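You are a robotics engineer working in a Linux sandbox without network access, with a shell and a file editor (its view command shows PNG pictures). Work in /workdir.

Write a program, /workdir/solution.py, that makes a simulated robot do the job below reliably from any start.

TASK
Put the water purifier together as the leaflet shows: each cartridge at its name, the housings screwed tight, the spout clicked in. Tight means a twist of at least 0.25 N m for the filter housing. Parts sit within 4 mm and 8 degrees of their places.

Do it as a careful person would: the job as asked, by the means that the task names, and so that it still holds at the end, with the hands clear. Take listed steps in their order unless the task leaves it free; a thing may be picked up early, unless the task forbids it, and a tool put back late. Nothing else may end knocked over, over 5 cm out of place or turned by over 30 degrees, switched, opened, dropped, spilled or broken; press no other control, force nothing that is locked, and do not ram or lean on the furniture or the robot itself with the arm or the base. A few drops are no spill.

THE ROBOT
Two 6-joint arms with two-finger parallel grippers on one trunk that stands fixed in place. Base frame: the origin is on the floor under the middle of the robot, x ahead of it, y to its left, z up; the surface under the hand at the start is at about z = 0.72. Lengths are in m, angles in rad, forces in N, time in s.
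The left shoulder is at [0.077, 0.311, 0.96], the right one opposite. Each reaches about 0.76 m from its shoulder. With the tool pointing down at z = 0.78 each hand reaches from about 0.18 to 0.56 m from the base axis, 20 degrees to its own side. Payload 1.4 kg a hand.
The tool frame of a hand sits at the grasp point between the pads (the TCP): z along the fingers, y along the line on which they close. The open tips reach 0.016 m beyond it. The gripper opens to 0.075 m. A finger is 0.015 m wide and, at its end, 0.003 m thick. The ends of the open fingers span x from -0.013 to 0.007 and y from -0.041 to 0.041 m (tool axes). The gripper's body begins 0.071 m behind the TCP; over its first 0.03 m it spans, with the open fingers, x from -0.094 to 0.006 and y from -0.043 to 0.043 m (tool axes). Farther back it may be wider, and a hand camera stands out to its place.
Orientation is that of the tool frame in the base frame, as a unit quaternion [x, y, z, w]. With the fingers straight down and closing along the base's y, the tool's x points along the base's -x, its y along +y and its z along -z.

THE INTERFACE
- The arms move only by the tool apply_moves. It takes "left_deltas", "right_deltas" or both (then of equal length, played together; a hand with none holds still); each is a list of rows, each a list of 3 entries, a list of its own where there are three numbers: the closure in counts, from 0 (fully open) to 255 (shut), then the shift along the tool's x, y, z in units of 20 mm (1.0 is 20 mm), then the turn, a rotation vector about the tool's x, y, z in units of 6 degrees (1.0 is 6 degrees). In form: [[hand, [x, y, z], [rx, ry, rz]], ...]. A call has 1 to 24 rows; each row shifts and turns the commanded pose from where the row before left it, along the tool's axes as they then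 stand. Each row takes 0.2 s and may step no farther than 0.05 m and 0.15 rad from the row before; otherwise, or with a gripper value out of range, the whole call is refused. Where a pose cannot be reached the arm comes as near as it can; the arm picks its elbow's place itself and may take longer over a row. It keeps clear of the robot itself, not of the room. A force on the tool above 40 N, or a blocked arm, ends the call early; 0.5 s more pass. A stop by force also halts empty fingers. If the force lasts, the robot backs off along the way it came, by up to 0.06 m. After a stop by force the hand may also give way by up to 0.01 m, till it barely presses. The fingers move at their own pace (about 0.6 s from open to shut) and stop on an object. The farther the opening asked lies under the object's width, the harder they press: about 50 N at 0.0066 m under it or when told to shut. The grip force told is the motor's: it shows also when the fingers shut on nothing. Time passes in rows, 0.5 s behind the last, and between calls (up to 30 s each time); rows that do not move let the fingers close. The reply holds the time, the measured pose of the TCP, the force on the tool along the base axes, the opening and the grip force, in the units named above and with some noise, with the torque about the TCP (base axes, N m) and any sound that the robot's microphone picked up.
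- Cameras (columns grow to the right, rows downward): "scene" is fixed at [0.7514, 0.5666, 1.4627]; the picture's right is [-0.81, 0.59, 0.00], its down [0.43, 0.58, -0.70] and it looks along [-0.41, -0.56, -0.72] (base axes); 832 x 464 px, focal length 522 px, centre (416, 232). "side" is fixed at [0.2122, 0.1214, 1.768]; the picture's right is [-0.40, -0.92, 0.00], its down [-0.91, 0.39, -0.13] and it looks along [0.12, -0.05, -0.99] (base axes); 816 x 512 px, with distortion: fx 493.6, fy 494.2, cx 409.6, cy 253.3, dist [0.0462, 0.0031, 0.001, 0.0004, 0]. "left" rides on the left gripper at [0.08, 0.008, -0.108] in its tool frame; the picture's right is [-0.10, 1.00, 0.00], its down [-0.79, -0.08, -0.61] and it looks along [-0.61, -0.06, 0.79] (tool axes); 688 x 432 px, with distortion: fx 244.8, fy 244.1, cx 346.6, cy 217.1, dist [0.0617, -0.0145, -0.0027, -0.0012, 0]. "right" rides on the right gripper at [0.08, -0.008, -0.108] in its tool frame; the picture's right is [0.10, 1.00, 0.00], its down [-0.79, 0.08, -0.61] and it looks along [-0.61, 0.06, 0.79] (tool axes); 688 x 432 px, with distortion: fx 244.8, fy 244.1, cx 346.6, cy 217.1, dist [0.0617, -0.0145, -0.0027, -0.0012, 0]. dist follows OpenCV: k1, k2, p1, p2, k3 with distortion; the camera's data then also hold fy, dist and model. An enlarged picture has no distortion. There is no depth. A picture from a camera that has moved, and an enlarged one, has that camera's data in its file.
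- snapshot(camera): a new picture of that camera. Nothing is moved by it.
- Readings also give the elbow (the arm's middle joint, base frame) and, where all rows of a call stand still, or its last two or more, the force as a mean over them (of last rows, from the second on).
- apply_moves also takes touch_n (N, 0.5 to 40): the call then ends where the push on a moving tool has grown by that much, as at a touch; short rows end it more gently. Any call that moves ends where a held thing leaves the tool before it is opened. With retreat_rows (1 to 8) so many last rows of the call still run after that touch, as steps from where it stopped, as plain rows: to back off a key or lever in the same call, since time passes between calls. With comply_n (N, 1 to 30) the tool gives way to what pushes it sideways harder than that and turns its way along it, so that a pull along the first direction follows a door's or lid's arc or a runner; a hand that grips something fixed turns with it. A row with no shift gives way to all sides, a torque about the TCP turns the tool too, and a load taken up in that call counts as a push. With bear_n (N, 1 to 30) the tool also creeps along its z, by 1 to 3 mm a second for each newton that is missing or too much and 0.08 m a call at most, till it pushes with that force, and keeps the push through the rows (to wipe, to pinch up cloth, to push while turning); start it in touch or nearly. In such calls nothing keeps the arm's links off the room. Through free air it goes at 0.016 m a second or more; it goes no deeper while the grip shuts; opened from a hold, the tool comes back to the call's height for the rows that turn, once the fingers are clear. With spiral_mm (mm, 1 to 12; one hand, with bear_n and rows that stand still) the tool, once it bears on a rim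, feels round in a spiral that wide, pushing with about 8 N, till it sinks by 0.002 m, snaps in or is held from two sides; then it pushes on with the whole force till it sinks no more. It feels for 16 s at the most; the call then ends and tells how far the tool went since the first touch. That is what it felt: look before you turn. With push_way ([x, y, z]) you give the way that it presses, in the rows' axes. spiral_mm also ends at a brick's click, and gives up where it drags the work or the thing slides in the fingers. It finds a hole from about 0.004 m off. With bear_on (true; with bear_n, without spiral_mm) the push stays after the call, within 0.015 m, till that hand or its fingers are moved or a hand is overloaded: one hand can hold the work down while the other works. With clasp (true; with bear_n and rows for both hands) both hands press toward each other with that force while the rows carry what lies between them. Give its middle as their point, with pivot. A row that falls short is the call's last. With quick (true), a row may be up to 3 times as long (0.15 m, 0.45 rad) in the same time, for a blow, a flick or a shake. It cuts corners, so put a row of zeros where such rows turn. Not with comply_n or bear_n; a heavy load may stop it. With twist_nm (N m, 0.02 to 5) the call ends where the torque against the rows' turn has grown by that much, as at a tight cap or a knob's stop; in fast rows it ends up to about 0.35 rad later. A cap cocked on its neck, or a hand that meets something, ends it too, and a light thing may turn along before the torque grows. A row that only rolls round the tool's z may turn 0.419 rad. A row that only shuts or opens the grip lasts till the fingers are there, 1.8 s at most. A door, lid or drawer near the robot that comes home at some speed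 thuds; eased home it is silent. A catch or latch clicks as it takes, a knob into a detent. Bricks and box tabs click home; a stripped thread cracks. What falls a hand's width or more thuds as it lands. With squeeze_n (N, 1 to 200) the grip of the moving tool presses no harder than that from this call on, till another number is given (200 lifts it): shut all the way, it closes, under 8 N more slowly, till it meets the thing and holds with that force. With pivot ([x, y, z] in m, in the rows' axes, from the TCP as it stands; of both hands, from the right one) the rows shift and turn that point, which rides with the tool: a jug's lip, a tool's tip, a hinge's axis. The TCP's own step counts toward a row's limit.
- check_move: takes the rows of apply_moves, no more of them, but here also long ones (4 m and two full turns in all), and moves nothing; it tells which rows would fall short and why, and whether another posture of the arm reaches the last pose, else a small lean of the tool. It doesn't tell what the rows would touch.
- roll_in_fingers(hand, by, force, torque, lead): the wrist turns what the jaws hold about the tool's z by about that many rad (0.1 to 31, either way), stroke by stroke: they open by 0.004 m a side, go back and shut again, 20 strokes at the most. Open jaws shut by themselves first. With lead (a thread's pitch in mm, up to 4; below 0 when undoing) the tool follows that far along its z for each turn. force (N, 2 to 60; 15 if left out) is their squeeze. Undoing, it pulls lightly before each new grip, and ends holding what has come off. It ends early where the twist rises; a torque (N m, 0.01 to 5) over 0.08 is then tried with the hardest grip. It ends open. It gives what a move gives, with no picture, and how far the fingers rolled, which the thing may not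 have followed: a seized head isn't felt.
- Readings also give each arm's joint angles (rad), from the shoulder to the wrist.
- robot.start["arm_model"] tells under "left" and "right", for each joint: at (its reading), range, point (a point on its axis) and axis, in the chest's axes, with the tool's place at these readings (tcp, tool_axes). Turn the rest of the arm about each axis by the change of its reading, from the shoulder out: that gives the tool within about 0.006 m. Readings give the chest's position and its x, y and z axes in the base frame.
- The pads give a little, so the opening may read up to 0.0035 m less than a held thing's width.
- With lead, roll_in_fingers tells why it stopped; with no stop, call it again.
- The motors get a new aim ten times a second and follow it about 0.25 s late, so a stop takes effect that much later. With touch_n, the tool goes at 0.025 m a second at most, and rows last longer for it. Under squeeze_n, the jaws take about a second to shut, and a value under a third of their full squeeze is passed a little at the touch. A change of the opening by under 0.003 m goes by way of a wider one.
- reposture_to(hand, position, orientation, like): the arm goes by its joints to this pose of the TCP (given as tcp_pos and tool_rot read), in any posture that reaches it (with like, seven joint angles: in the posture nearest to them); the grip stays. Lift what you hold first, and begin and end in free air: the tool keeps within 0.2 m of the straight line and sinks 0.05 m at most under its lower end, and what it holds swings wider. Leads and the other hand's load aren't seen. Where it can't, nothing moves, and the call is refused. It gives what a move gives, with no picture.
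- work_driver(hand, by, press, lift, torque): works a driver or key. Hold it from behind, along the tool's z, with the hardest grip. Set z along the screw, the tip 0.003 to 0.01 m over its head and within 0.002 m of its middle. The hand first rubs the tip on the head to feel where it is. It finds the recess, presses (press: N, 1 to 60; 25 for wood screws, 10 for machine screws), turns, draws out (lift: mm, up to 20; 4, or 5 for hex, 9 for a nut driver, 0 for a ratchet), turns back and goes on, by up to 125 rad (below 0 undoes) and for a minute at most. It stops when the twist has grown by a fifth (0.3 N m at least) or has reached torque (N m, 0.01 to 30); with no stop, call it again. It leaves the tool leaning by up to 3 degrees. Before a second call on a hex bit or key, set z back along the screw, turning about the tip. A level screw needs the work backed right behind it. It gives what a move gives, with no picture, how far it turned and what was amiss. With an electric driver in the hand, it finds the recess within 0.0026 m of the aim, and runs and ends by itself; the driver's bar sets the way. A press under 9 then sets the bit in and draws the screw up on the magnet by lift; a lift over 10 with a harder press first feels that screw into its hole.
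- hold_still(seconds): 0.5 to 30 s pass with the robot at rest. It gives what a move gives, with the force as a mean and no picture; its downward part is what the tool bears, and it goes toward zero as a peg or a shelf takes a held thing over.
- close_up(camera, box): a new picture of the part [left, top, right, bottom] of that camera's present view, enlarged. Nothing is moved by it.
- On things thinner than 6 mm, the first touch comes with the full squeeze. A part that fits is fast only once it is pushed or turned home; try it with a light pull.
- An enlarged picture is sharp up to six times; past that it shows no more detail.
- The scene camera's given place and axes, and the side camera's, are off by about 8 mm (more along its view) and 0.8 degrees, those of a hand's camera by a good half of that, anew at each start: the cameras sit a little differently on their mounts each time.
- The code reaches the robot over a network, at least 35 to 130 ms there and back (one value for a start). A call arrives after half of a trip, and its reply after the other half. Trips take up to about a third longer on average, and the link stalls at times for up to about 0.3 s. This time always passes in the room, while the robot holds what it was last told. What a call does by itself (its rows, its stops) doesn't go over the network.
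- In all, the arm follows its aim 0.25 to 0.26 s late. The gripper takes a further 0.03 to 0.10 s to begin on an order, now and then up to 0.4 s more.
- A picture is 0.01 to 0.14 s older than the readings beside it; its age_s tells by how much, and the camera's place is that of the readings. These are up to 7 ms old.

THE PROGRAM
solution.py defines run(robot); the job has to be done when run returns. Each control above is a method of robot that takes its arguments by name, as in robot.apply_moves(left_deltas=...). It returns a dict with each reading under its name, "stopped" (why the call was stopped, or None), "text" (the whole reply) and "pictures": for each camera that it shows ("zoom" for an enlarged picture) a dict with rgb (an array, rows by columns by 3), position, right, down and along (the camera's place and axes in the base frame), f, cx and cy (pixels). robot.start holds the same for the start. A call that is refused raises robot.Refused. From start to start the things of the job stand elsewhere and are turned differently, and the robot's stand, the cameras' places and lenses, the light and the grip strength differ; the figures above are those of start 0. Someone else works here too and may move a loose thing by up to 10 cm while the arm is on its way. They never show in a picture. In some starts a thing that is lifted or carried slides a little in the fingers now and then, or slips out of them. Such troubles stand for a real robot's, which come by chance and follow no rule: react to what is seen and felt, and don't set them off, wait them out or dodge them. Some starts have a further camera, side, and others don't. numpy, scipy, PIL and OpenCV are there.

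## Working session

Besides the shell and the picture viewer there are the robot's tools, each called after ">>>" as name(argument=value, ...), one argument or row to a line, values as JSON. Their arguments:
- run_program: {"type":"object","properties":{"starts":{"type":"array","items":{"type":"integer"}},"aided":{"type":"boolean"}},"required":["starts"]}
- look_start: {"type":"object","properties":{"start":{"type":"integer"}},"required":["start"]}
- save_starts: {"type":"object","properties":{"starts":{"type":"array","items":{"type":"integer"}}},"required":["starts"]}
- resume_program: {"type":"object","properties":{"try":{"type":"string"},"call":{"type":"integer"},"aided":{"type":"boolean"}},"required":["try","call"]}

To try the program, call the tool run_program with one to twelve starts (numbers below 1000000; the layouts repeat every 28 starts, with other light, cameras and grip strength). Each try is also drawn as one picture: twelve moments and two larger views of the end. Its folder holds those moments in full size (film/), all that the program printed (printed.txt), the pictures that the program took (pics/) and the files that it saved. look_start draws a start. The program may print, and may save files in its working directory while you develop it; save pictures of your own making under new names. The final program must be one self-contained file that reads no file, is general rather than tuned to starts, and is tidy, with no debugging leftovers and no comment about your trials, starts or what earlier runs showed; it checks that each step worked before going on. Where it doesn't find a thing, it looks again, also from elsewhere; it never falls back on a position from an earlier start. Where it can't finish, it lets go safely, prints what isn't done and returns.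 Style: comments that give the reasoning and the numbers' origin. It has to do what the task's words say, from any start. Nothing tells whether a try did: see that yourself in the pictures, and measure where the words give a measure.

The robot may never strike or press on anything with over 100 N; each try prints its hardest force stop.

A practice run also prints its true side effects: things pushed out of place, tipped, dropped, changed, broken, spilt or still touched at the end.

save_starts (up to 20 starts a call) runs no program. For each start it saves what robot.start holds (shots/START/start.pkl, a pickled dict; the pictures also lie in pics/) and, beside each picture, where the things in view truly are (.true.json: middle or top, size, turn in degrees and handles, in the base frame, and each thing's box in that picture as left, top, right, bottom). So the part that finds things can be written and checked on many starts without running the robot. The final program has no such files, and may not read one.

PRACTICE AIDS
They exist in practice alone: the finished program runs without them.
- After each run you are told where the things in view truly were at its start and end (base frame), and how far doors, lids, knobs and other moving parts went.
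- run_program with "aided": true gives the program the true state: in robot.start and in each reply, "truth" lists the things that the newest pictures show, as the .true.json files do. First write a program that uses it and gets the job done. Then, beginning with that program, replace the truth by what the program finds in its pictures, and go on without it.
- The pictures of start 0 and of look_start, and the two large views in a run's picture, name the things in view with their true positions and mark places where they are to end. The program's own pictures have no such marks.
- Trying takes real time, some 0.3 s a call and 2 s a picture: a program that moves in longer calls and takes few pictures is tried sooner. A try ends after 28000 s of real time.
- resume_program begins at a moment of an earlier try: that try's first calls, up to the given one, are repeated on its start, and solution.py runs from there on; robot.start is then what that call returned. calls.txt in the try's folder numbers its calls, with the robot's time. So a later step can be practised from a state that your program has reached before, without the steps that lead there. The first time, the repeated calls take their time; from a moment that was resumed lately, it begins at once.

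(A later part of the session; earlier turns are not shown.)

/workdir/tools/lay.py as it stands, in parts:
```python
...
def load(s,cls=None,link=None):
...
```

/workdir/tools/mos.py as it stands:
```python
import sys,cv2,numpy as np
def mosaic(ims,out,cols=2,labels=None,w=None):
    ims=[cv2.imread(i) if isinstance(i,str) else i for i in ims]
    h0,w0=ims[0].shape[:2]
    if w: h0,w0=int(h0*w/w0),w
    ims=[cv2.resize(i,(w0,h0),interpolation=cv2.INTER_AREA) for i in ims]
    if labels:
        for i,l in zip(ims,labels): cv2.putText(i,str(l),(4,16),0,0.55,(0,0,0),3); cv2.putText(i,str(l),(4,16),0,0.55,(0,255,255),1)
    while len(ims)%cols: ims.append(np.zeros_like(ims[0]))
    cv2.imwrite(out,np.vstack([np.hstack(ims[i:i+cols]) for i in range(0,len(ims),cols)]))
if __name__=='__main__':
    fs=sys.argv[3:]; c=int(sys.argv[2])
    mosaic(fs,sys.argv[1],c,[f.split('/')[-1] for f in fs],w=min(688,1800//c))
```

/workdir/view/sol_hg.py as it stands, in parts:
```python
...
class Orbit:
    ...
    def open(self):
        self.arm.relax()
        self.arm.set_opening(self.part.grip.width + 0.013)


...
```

```bash
cd /workdir; cat src/10_arm.py
```

```text
# ---------------------------------------------------------------- the arms
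# Link lengths and joint ranges are those of robot.start["arm_model"]. The joints are: swing,
# shoulder, elbow, wrist pitch, wrist yaw, roll (the third of the seven readings is a dummy).

SIDE = {"left": 1, "right": -1}
LOW = np.array([-2.583, -1.536, 0.035, -1.536, 0.035, -2.059])
HIGH = np.array([3.019, 2.059, 3.054, 1.536, 3.107, 2.059])
UPPER_ARM, FOREARM, WRIST_LINK = 0.264, np.array([0.245, 0, 0.06]), 0.074
WRIST_TO_TCP = np.array([0.044, 0, 0.1663])
TOOL_AT_REST = about_y(math.pi / 2)
# A joint acts as a spring (N m/rad, from its lag under a known load) with dry friction: it comes
# to rest about this far (rad) behind its aim, and farther for each N m that it bears.
STIFFNESS = np.array([80.0, 80, 80, 10, 10, 10])
FRICTION_LAG = np.array([0.006, 0.0075, 0.0065, 0.017, 0.016, 0.014])
LOAD_LAG = np.array([0, 0.0023, 0.0023, 0.008, 0, 0])
FULL_OPENING = 0.075


def shoulder(side):
    return np.array([0.06, 0.3 * side, 0.96])


def forward(side, q):
    """Tool pose, and a point on and the direction of each joint's axis."""
    q = np.moveaxis(q, -1, 0)
    swung, pitch = about_z(-side * q[0]), q[1] + q[2] - math.pi / 2
    top = shoulder(side) + 0.02 * swung[..., 0]
    elbow = top + (swung @ about_y(q[1]))[..., 2] * UPPER_ARM
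    cuff = elbow + swung @ about_y(pitch) @ FOREARM
    bent = swung @ about_y(pitch + q[3])
    wrist = cuff + WRIST_LINK * bent[..., 0]
    turned = bent @ about_z(side * (q[4] - math.pi / 2))
    rot = turned @ about_x(-side * q[5]) @ TOOL_AT_REST
    across = swung[..., 1]
    return (pose(rot, wrist + rot @ WRIST_TO_TCP),
            np.stack([top - 0.02 * swung[..., 0], top, elbow, cuff, wrist, wrist], -2),
            np.stack([-side * swung[..., 2], across, across, across, side * bent[..., 2], -side * turned[..., 0]], -2))


def backward(side, tool):
    """Joint angles for a tool pose with the elbow up; a pose too far away gives a straight elbow."""
    x, y, z = np.moveaxis(carry(tool, -WRIST_TO_TCP) - shoulder(side), -1, 0)
    swung = np.arctan2(y, x)
    local = about_z(-swung) @ tool[..., :3, :3] @ TOOL_AT_REST.T
    yaw = np.arcsin(np.clip(local[..., 1, 0], -1, 1))
    pitch, roll = np.arctan2(-local[..., 2, 0], local[..., 0, 0]), np.arctan2(-local[..., 1, 2], local[..., 1, 1])
    out, up = np.hypot(x, y) - 0.02 - WRIST_LINK * np.cos(pitch), z + WRIST_LINK * np.sin(pitch)
    fore = length(FOREARM)
    bend = np.arccos(np.clip((out * out + up * up - UPPER_ARM ** 2 - fore ** 2) / (2 * UPPER_ARM * fore), -1, 1))
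    lift = np.arctan2(out, up) - np.arctan2(fore * np.sin(bend), UPPER_ARM + fore * np.cos(bend))
    elbow = bend + math.atan2(FOREARM[2], FOREARM[0])
    return np.stack([-side * swung, lift, elbow, pitch - lift - elbow + math.pi / 2,
                     math.pi / 2 + side * yaw, -side * roll], -1)


def jacobian(side, q, point=None):
    """Turn (rows 0 to 2) and shift (rows 3 to 5) of a point on the tool for each joint."""
    tool, origins, axes = forward(side, q)
    point = tool[:3, 3] if point is None else point
    return np.vstack([axes.T, cross(axes, point - origins).T])


def gravity_torque(side, q):
    """From rough link masses (kg); what is fitted to it makes up for their error."""
    tool, origins, axes = forward(side, q)
    centres = np.concatenate([(origins[..., 1:5, :] + origins[..., 2:6, :]) / 2, carry(tool, [[-0.04, 0, -0.11]])], -2)
    masses = np.array([1.2, 1.0, 0.45, 0.4, 0.6]) * (np.arange(1, 6) >= np.arange(6)[:, None])
    levers = masses @ centres - masses.sum(1)[:, None] * origins
    return (cross(levers, -9.81 * Z) * axes).sum(-1)


def leeway(q):
    """Distance (rad) to the nearest joint limit; a nearly straight elbow counts as one."""
    return np.minimum(np.minimum(q - LOW, HIGH - q).min(-1), q[..., 2] - 0.45)


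class Arm:
    """Moves one arm by joint angles, leading each joint by its friction lag."""

    def __init__(self, link, name):
        self.link, self.name, self.side = link, name, SIDE[name]
        self.closure = 0
        self.aim = self.q
        self.lag_up, self.lag_down = FRICTION_LAG.copy(), -FRICTION_LAG
        self.pulse_boost = np.zeros((2, 6))
        link.arms.append(self)

    def reading(self, what):
        return self.link.readings[self.name + "_" + what]

    @property
    def opening(self):
        return self.reading("opening")

    @property
    def q(self):
        """The joint readings have three decimals, the TCP four: refine the one by the other."""
        q = np.delete(self.reading("joint angles"), 2)
        shift = jacobian(self.side, q)[3:]
        error = self.reading("tcp_pos") - forward(self.side, q)[0][:3, 3]
        return q + shift.T @ np.linalg.solve(shift @ shift.T + 0.03 * np.eye(3), error)

    def slack(self):
        """Offset of the aim at which friction holds a joint equally well both ways."""
        return (self.lag_up + self.lag_down) / 2

    def load_lag(self, q):
        return LOAD_LAG * np.abs(gravity_torque(self.side, q))

    def friction(self, q):
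        """How far the aim must lie from that offset for the joints to slide."""
        return (self.lag_up - self.lag_down) / 2 + self.load_lag(q)

    def rows(self, aims):
        rows, here = [], forward(self.side, self.aim)[0]
        for aim in aims:
            there = forward(self.side, aim)[0]
            step = inverse(here) @ there
            rows.append([self.closure, (step[:3, 3] / 0.02).tolist(), (turn_vector(step) / math.radians(6)).tolist()])
            here = there
        return rows

    def stride(self, a, b):
        step = difference(forward(self.side, a)[0], forward(self.side, b)[0])
        return length(step[3:]), length(step[:3])

    def lead(self, path, pace, force=None):
        """Aims, one a row, that take the joints along the path and make the tool exert the force."""
        here = self.q
        dense = []
        for a, b in zip([here] + list(path), path):
            far, turned = self.stride(a, b)
            count = max(1, math.ceil(max(far / pace, turned / min(0.12, 5 * pace), np.abs(b - a).max() / 0.2)))
            dense += [a + (b - a) * (k + 1) / count for k in range(count)]
        if pace > 0.01:
            # Ease out, so that inertia does not carry the joints past their usual lag.
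            before = dense[-2] if len(dense) > 1 else here
            dense[-1:] = [before + (dense[-1] - before) * share for share in (0.55, 0.85, 1)]
        way = np.clip((self.aim - here - self.slack()) / self.friction(here), -0.5, 0.5)
        aims, last = [], self.aim
        for k, q in enumerate(dense):
            ahead = dense[min(k + 3, len(dense) - 1)] - (dense[k - 1] if k else here)
            way = np.where(np.abs(ahead) > 0.0015, np.sign(ahead), way)
            aim = q + self.slack() + way * self.friction(q)
            if force is not None:
                aim = aim + jacobian(self.side, q)[3:].T @ force / STIFFNESS
            aims += self.ramp(last, aim)
            last = aims[-1]
        return aims

    def ramp(self, start, aim):
        """Aims from start to aim that keep within the 0.05 m and 0.15 rad of a row."""
        aim = np.clip(aim, LOW + 0.005, HIGH - 0.005)
        for count in itertools.count(1):
            aims = [start + (aim - start) * (k + 1) / count for k in range(count)]
            if all(far < 0.049 and turned < 0.147 for far, turned in map(self.stride, [start] + aims, aims)):
                return aims

    def follow(self, path, pace=0.036, force=None, rest=2, **options):
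        """Go through a list of joint vectors, at most pace (m) a row."""
        start = self.q
        aims = self.lead(path, pace, force)
        self.link.play({self: aims + aims[-1:] * rest}, **options)
        if force is None and rest:
            self.learn_lag(path[-1] - (path[-2] if len(path) > 1 else start))

    def learn_lag(self, last_step):
        """Friction differs between arms, so follow the lag of joints that have just slid."""
        q = self.q
        for known, way in ((self.lag_up, 1), (self.lag_down, -1)):
            lag = self.aim - q - way * self.load_lag(q)
            slid = (way * last_step > 0.02) & (np.abs(lag - known) < 0.012)
            known[slid] += 0.3 * (lag - known)[slid]

    def settle(self, goal, point, way, tolerance, tries):
        """Bring a point in the tool frame onto the line along way on which the joints goal have it.

        Under a steady aim a joint breaks loose with a jump of 5 to 10 mrad, some mm at the tool. A
        pulse of one row moves it by as little as 1 mrad and leaves no tension behind. The wrist
        answers pulses most evenly and the elbow least, so as few joints as will do are moved.
        """
        along, goal, extra = np.outer(way, way), goal.copy(), np.zeros(6)
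        for _ in range(tries):
            q = self.q
            effect = jacobian(self.side, q, carry(forward(self.side, q)[0], point))

            def near(step):
                turned, error = np.split(effect @ (goal - q - step), 2)
                return length(turned) < 0.035 and abs(error @ way) < 0.002 and length(error - along @ error) < tolerance

            if near(0):
                return
            steps = []
            for joints, wanted in (([3, 4], np.eye(3) - along), ([1, 3, 4], np.eye(3))):
                levers, step = wanted @ effect[3:, joints], np.zeros(6)
                step[joints] = np.linalg.solve(levers.T @ levers + 0.001 * np.eye(len(joints)), levers.T @ effect[3:] @ (goal - q))
                steps.append(step)
            step = next(filter(near, steps), np.where(np.abs(goal - q) > 0.003, goal - q, 0))
            step[np.abs(step) < min(0.001, np.abs(step).max() / 2)] = 0
            if np.abs(step).max() > 0.02:
                self.follow([q + step + extra * (step != 0)])
                extra = np.clip(extra + 0.6 * (q + step - self.q) * (np.abs(step) > 0.01), -0.02, 0.02)
            else:
                self.pulse(np.clip(step, -0.01, 0.01))
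                if not step[0]:
                    # The swing joint's motor drifts within its backlash while the arm stays.
                    goal[0] += self.q[0] - q[0]

    def fall(self, point):
        """The way that a point in the tool frame goes for each rad that the shoulder alone sinks."""
        return jacobian(self.side, self.q, carry(forward(self.side, self.q)[0], point))[3:, 1]

    def dip(self, angle):
        """Let the shoulder alone sink."""
        q = self.q
        rest, push = q + self.slack(), np.eye(6)[1] * self.friction(q)
        self.link.play({self: [rest + push + np.eye(6)[1] * angle * share for share in (0.3, 0.6, 0.8, 1, 1, 1)]})

    def pulse(self, step):
        q, way = self.q, np.sign(step)
        half, which = self.friction(q), ((way > 0).astype(int), np.arange(6))
        size = half * (1.55 + self.pulse_boost[which]) + 1.7 * np.abs(step)
        rest = q + self.slack()
        self.link.play({self: [rest + way * size, rest + 0.5 * step]}, quick=True)
        short = (np.abs(step) - way * (self.q - q)) * np.abs(way)
        self.pulse_boost[which] = np.clip(self.pulse_boost[which] + np.clip(short / half, -0.25, 0.25), -0.4, 1.0)

    def relax(self):
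        """Take the tension out of the joints without moving them."""
        self.link.play({self: self.ramp(self.aim, self.q + self.slack())})

    def ask_opening(self, opening):
        """The fingers go to this opening during the next move."""
        self.closure = int(round(255 * (1 - min(opening, FULL_OPENING) / FULL_OPENING)))

    def set_opening(self, opening, squeeze=200):
        self.ask_opening(opening)
        self.link.play({self: [self.aim] * 2}, squeeze_n=squeeze)

    def resync(self):
        """Rows are relative, so the aim drifts, and a stop resets it; reposture_to sets it absolutely."""
        q = self.q
        tool = forward(self.side, q)[0]
        vector = turn_vector(tool)
        angle = length(vector)
        with contextlib.suppress(Trouble):
            self.link.call("reposture_to", hand=self.name, position=tool[:3, 3].tolist(),
                           orientation=[*(unit(vector) * math.sin(angle / 2)), math.cos(angle / 2)],
                           like=np.insert(q, 2, 0).tolist())
            self.aim = q


class Stopped(Trouble):
    """A move ended before its last row."""


class Link:
    """The connection to the robot and its newest readings."""

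    def __init__(self, robot):
        self.robot, self.readings, self.heard, self.arms = robot, robot.start, "", []

    def call(self, name, **arguments):
        try:
            reply = getattr(self.robot, name)(**arguments)
        except self.robot.Refused as refusal:
            raise Trouble(f"the robot refused {name}: {refusal}") from refusal
        if "time_s" in reply:
            self.readings = reply
        self.heard += str(reply.get("heard") or "")
        return reply

    def play(self, aims, **options):
        """Play a list of aims for one arm or for both."""
        count = max(map(len, aims.values()))
        aims = {arm: own + own[-1:] * (count - len(own)) for arm, own in aims.items()}
        for first in range(0, count, 24):
            part = {arm: own[first:first + 24] for arm, own in aims.items()}
            reply = self.call("apply_moves", **{arm.name + "_deltas": arm.rows(own) for arm, own in part.items()},
                              **options)
            for arm, own in part.items():
                arm.aim = own[-1]
            if reply["stopped"] or "out of reach" in reply["text"]:
                for arm in self.arms:
                    arm.aim = arm.q
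                    arm.resync()
                raise Stopped(reply["stopped"] or "a pose was out of reach")
```

```bash
cd /workdir; for s in 2 3 9; do echo == $s; grep -n "TROUBLE\|=====.*spout" runs/030_start$s/notes.txt | cut -c1-120; done; cat tools/hg.py; cat tools/truth.py; cat tools/nt.sh; cat tools/ed.py
```

```text
== 2
831:699 ===== click the spout in 1362
885:738 ===== turn the spout to the front 1429
915:768 TROUBLE the base is not where it was
926:777 TROUBLE the base is not where it was
976:840 TROUBLE the base is not where it was
1027:905 TROUBLE the base is not where it was
1074:968 TROUBLE the base is not where it was
== 3
884:816 ===== click the spout in 1461
919:845 ===== turn the spout to the front 1509
929:859 TROUBLE stopped in row 19 (left hand): the held thing left the tool; the commanded pose is now the measured one
940:870 TROUBLE the base is not where it was
992:934 TROUBLE the base is not where it was
1044:998 TROUBLE the base is not where it was
1098:1062 TROUBLE the base is not where it was
== 9
579:416 TROUBLE the housing has slipped in the fingers
588:429 TROUBLE the housing is not where it was
815:632 TROUBLE the housing is not to be seen
1103:888 TROUBLE the housing is not to be seen
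1214:967 TROUBLE the housing has slipped in the fingers
1358:1099 ===== click the spout in 2177
1397:1131 ===== turn the spout to the front 2232
1428:1160 TROUBLE the base is not where it was
1439:1170 TROUBLE the base is not where it was
exec(open('/workdir/tools/off.py').read())
import collections,re
S=collections.defaultdict(list); cases=[]
for run in ['030_start%d'%s for s in(1,2,3,7,8,9,11,12)]:
    F=pickle.load(open(f'runs/{run}/fits.pkl','rb')); N=open(f'runs/{run}/notes.txt').read().split('\n')
    seat={int(t.split()[0]) for t in N if 'examine housing' in t and re.search(r' 0\.82[18]\] ',t)}
    k=0
    for n,t,at in F:
        kind='held' if 'held housing' in t else 'seat' if 'observe housing' in t and n in seat else None
        if not kind or kind=='held' and n%4: continue
        v=oldview(run,n); st=v.slide(HOUSING,at,.006,())[0] if 'None' in t else at
        f=v.fit(HOUSING,v.vote(HOUSING,st,.003),spread_of(.02,.004))
        if not f or f.support<.5: continue
        if kind=='seat': cases.append((run,n,at))
        own,px,ac,sp=v.outline(HOUSING,f.pose,()); off,ok=v.find_edges(px,ac,sp,2); ok&=abs(off)<1
        eye=inverse(f.pose)[:3,3]; near=(own[:,:2]@unit(eye[:2]))>0
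        z=own[:,2]; g=np.select([z<.001,abs(z-.0154)<.0005,z<.0154,z<.1155,z<.1165,z<.128,z<.129],['foot','collartop','collarflank','flank','capbottom','capflank','captop'],'top')
        for name in set(g):
            for nr in(0,1):
                m=(g==name)&((near==nr)|('flank' in name))
                if m.sum()>3 and not('flank' in name and nr): S[kind,name,nr].append((ok[m].mean(),m.sum()))
for k in sorted(S): a=np.array(S[k]); print(k,len(a),'support %.2f (p20 %.2f)'%(a[:,0].mean(),np.percentile(a[:,0],20)),'n %.0f'%a[:,1].mean())
pickle.dump(cases,open('/tmp/seatcases.pkl','wb'))
import json,glob,pickle,numpy as np
def things(s):
    out={}
    for f in glob.glob(f'/workdir/shots/{s}/pics/*.true.json'):
        for t in json.load(open(f))['things']:
            out[(t['name'],tuple(t['centre']))]=t
    return sorted(out.values(),key=lambda t:t['name'])
def start(s): return pickle.load(open(f'/workdir/shots/{s}/start.pkl','rb'))
#!/bin/sh
# notes of a run between two call numbers
awk -v a=$2 -v b=$3 '$1+0>=a && $1+0<=b' /workdir/runs/$1/notes.txt | cut -c1-${4:-170}
def sub(f,a,b):
    f='/workdir/src/'+f if not f.startswith(('/','tools','exp')) else f
    s=open(f).read(); assert s.count(a)==1,(f,a[:60],s.count(a)); open(f,'w').write(s.replace(a,b))
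def between(f,a,b,new):
    "replace from the start of a up to (not including) b; b=None: to the end"
    f='/workdir/src/'+f if not f.startswith(('/','tools','exp')) else f
    s=open(f).read(); assert s.count(a)==1,(f,a,s.count(a)); i=s.index(a); j=len(s) if b is None else s.index(b,i+1); open(f,'w').write(s[:i]+new+s[j:])
```

```bash
cd /workdir; sh tools/nt.sh 030_start2 738 842 150 | grep -v "settle\|travel"; ls runs/030_start2 | head -5; ls runs/030_start2/fit_07[6-9]*
```

```text
738 observe base (0.89 94)
738   surprise 5.7 shift [0.5 3.2 3.3]
738 observe spout (0.82 161)
738 examine spout ((0.8169 1 0 -129)) 1 [ 0.266 -0.007  0.873] [0.001 0.    1.   ]
738 wall 2686 robot 2413
738 ===== turn the spout to the front 1429
738 SPOUT YAW 59
738 SWIVEL left 5 -59
743 observe base (0.95 83)
743   surprise 3.7 shift [-0.   1.7 -2.5]
746 gripped spout 0.0078 46
753 observe base None
753 observe spout None
753 examine spout ((0 0 0 -179)) 1 [ 0.266 -0.007  0.873] [0.001 0.    1.   ]
757 observe base None
757 observe spout None
757 examine spout ((0 0 0 -179)) 1 [ 0.266 -0.007  0.873] [0.001 0.    1.   ]
760 observe base None
760 observe spout None
760 examine spout ((0 0 0 -179)) 1 [ 0.266 -0.007  0.873] [0.001 0.    1.   ]
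760 SPOUT YAW 9.133
760 SWIVEL right 6 -9.133
763 observe base None
765 observe base None
768 observe base None
768 TROUBLE the base is not where it was
768 SPOUT YAW 9.133
768 SWIVEL left 7 -9.133
771 observe base None
774 observe base None
777 observe base None
777 TROUBLE the base is not where it was
796 observe base None
796 observe base None
796 observe base None
796 observe base None
796 observe base None
796 observe base None
796 observe base None
796 observe base None
796 observe base None
796 observe base None
796 observe base None
796 observe base None
814 observe base None
814 observe base None
814 observe base None
814 observe base (0.74 17)
814   surprise 14.2 shift [-0.9  4.5 12.8]
814 observe base None
814 observe base None
814 observe base None
814 observe base None
814 observe base None
814 observe base None
814 observe base None
814 observe base None
832 observe base None
832 observe base (1 12)
832   surprise 2.6 shift [20.1 -6.2 -5. ]
832 observe base None
832 observe base None
832 observe base None
832 observe base None
832 observe base None
832 observe base (0.8 12)
832   surprise 2 shift [3.6 2.9 0.1]
832 observe base None
832 observe base None
832 observe base None
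832 observe base None
832 SPOUT YAW 9.133
832 SWIVEL right 12 -9.133
835 observe base None
837 observe base None
840 observe base None
840 TROUBLE the base is not where it was
calls.txt
film
film.png
fit_0018.jpg
fit_0020.jpg
runs/030_start2/fit_0760.jpg
runs/030_start2/fit_0763.jpg
runs/030_start2/fit_0765.jpg
runs/030_start2/fit_0768.jpg
runs/030_start2/fit_0771.jpg
runs/030_start2/fit_0774.jpg
runs/030_start2/fit_0777.jpg
runs/030_start2/fit_0796.jpg
```

```bash
cd /workdir; python3 tools/mos.py view/a.png 2 runs/030_start2/fit_0738.jpg runs/030_start2/fit_0757.jpg runs/030_start2/fit_0765.jpg runs/030_start2/fit_0768.jpg
```

```text
(no output)
```

View /workdir/view/a.png

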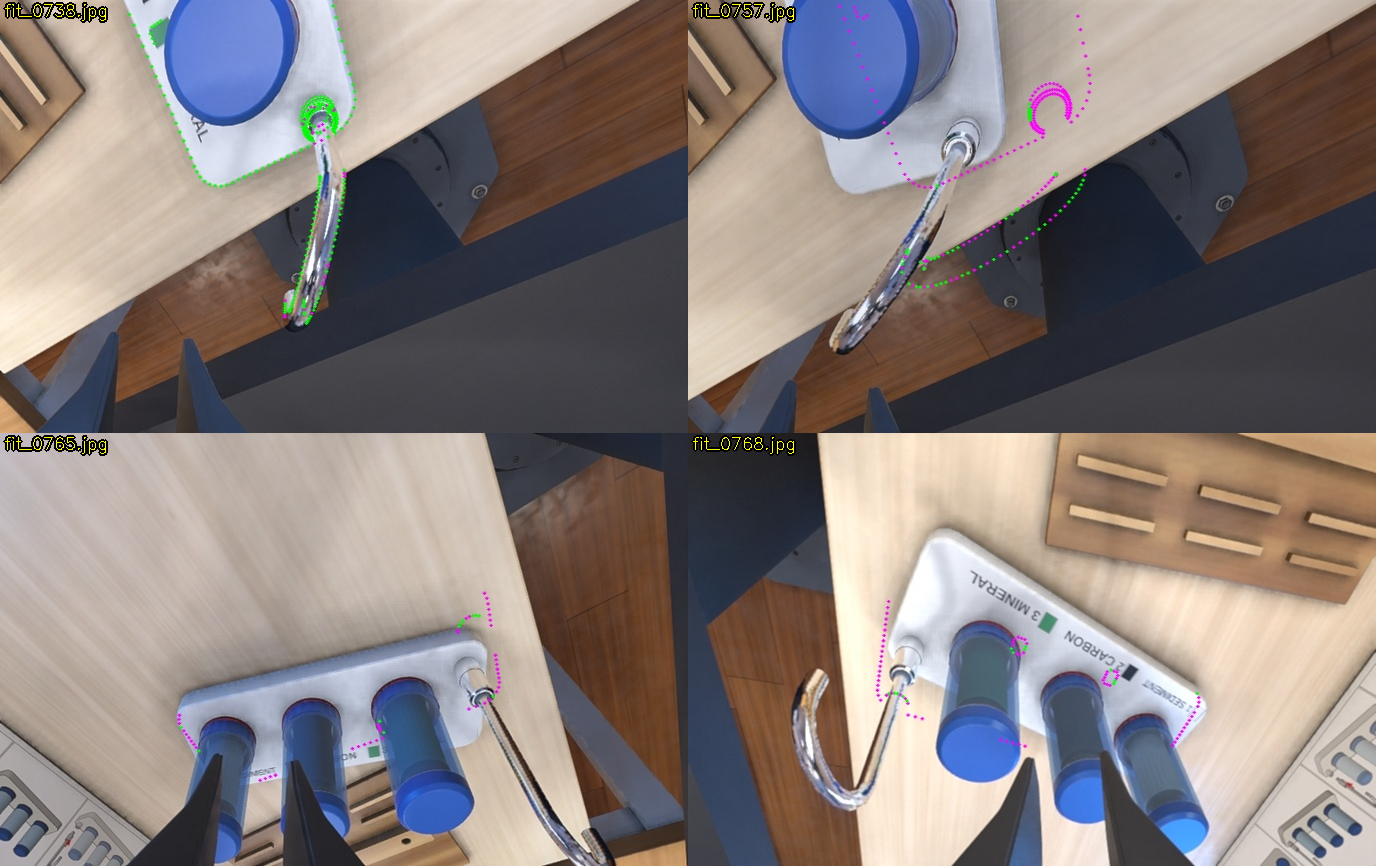

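```bash
cd /workdir; cat tools/hp.py; python3 - <<'E'
import pickle
L=pickle.load(open('/workdir/runs/030_start7/log.pkl','rb'))
e=[l for l in L if l and l['name']=='close_up'][100]
print(e['res'].keys()); print(e['res']['truth'][:3] if isinstance(e['res']['truth'],list) else e['res']['truth'])
E
grep -h "SITS housing" runs/030_start*/notes.txt | head -70 | cut -c1-80 | column -c 200
```

```text
import pickle,sys,re,numpy as np
np.set_printoptions(precision=1,suppress=True,linewidth=200,floatmode='fixed')
def T(l):
    T=l.get('res',{}).get('truth') or []
    return [t for v in T.values() for t in v] if isinstance(T,dict) else T
for run in sys.argv[1:]:
    L=pickle.load(open(f'/workdir/runs/{run}/log.pkl','rb')); N=open(f'/workdir/runs/{run}/notes.txt').read().split('\n'); al=None
    for i,t in enumerate(N):
        if ' ALIGN housing' in t: al=t
        if ' PUSH housing 0.01 ' in t:
            n=int(t.split()[0]); a=int(al.split()[0]); h='left' if 'left_deltas' in L[n]['args'] else 'right'; p=np.array(L[n]['res'][h+'_tcp_pos'])
            def near(k,name,z=0):
                for j in range(k,k-60,-1):
                    c=[np.array(x['centre']) for x in T(L[j]) if name in x['name'] and np.hypot(*(np.array(x['centre'])-p)[:2])<.035]
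                    if c: return c[0]
                return np.full(3,np.nan)
            # the neck: from the base
            b=[x for j in range(n,n-200,-1) for x in T(L[j]) if x['name']=='purifier base'][0]; c,s=np.cos(np.radians(b['yaw'])),np.sin(np.radians(b['yaw']))
            necks=[np.array(b['centre'][:2])+[c*x-s*.008,s*x+c*.008] for x in(-.098,-.014,.07)]; neck=np.append(min(necks,key=lambda k:np.hypot(*(k-p[:2]))),.828)
            r=(neck-[.06,.3 if h=='left' else -.3,0])*[1,1,0]; far=np.linalg.norm(r); r/=far; R=np.array([r,np.cross([0,0,1],r),[0,0,1]])
            f=lambda k:R@(near(k,'filter housing')-neck)*1e3
            v=lambda x:np.array(re.findall(r'\[([^\]]*)\]',x)[0].split(),float)
            sits=next((x for x in N[i:i+14] if 'SITS' in x or 'TROUBLE' in x),'')
            print(run[9:],n,h[0],'%.2f'%far,'al',f(a),'push',f(n),'seen',R@v(t),'rel',f(n+3),'| %.0f'%np.hypot(*f(n+3)[:2]),'T' if 'TROUBLE' in sits or not sits else '')
dict_keys(['stopped', 'text', '1.17 times; it has an f, cx and cy of its own', 'truth', 'pictures'])
[{'name': 'purifier base', 'centre': [0.405, -0.059, 0.745], 'size': [0.28, 0.11, 0.05], 'yaw': -93.0, 'tilt': 0, 'foot_top_z': [0.72, 0.77]}, {'name': 'seal ring', 'centre': [0.409, -0.129, 0.752], 'size': [0.055, 0.055, 0.005], 'yaw': -120.0, 'tilt': 0, 'foot_top_z': [0.75, 0.755]}, {'name': 'sediment cartridge', 'centre': [0.418, 0.038, 0.8], 'size': [0.035, 0.035, 0.1], 'yaw': -162.0, 'tilt': 0, 'foot_top_z': [0.75, 0.85]}]bash: column: command not found
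```

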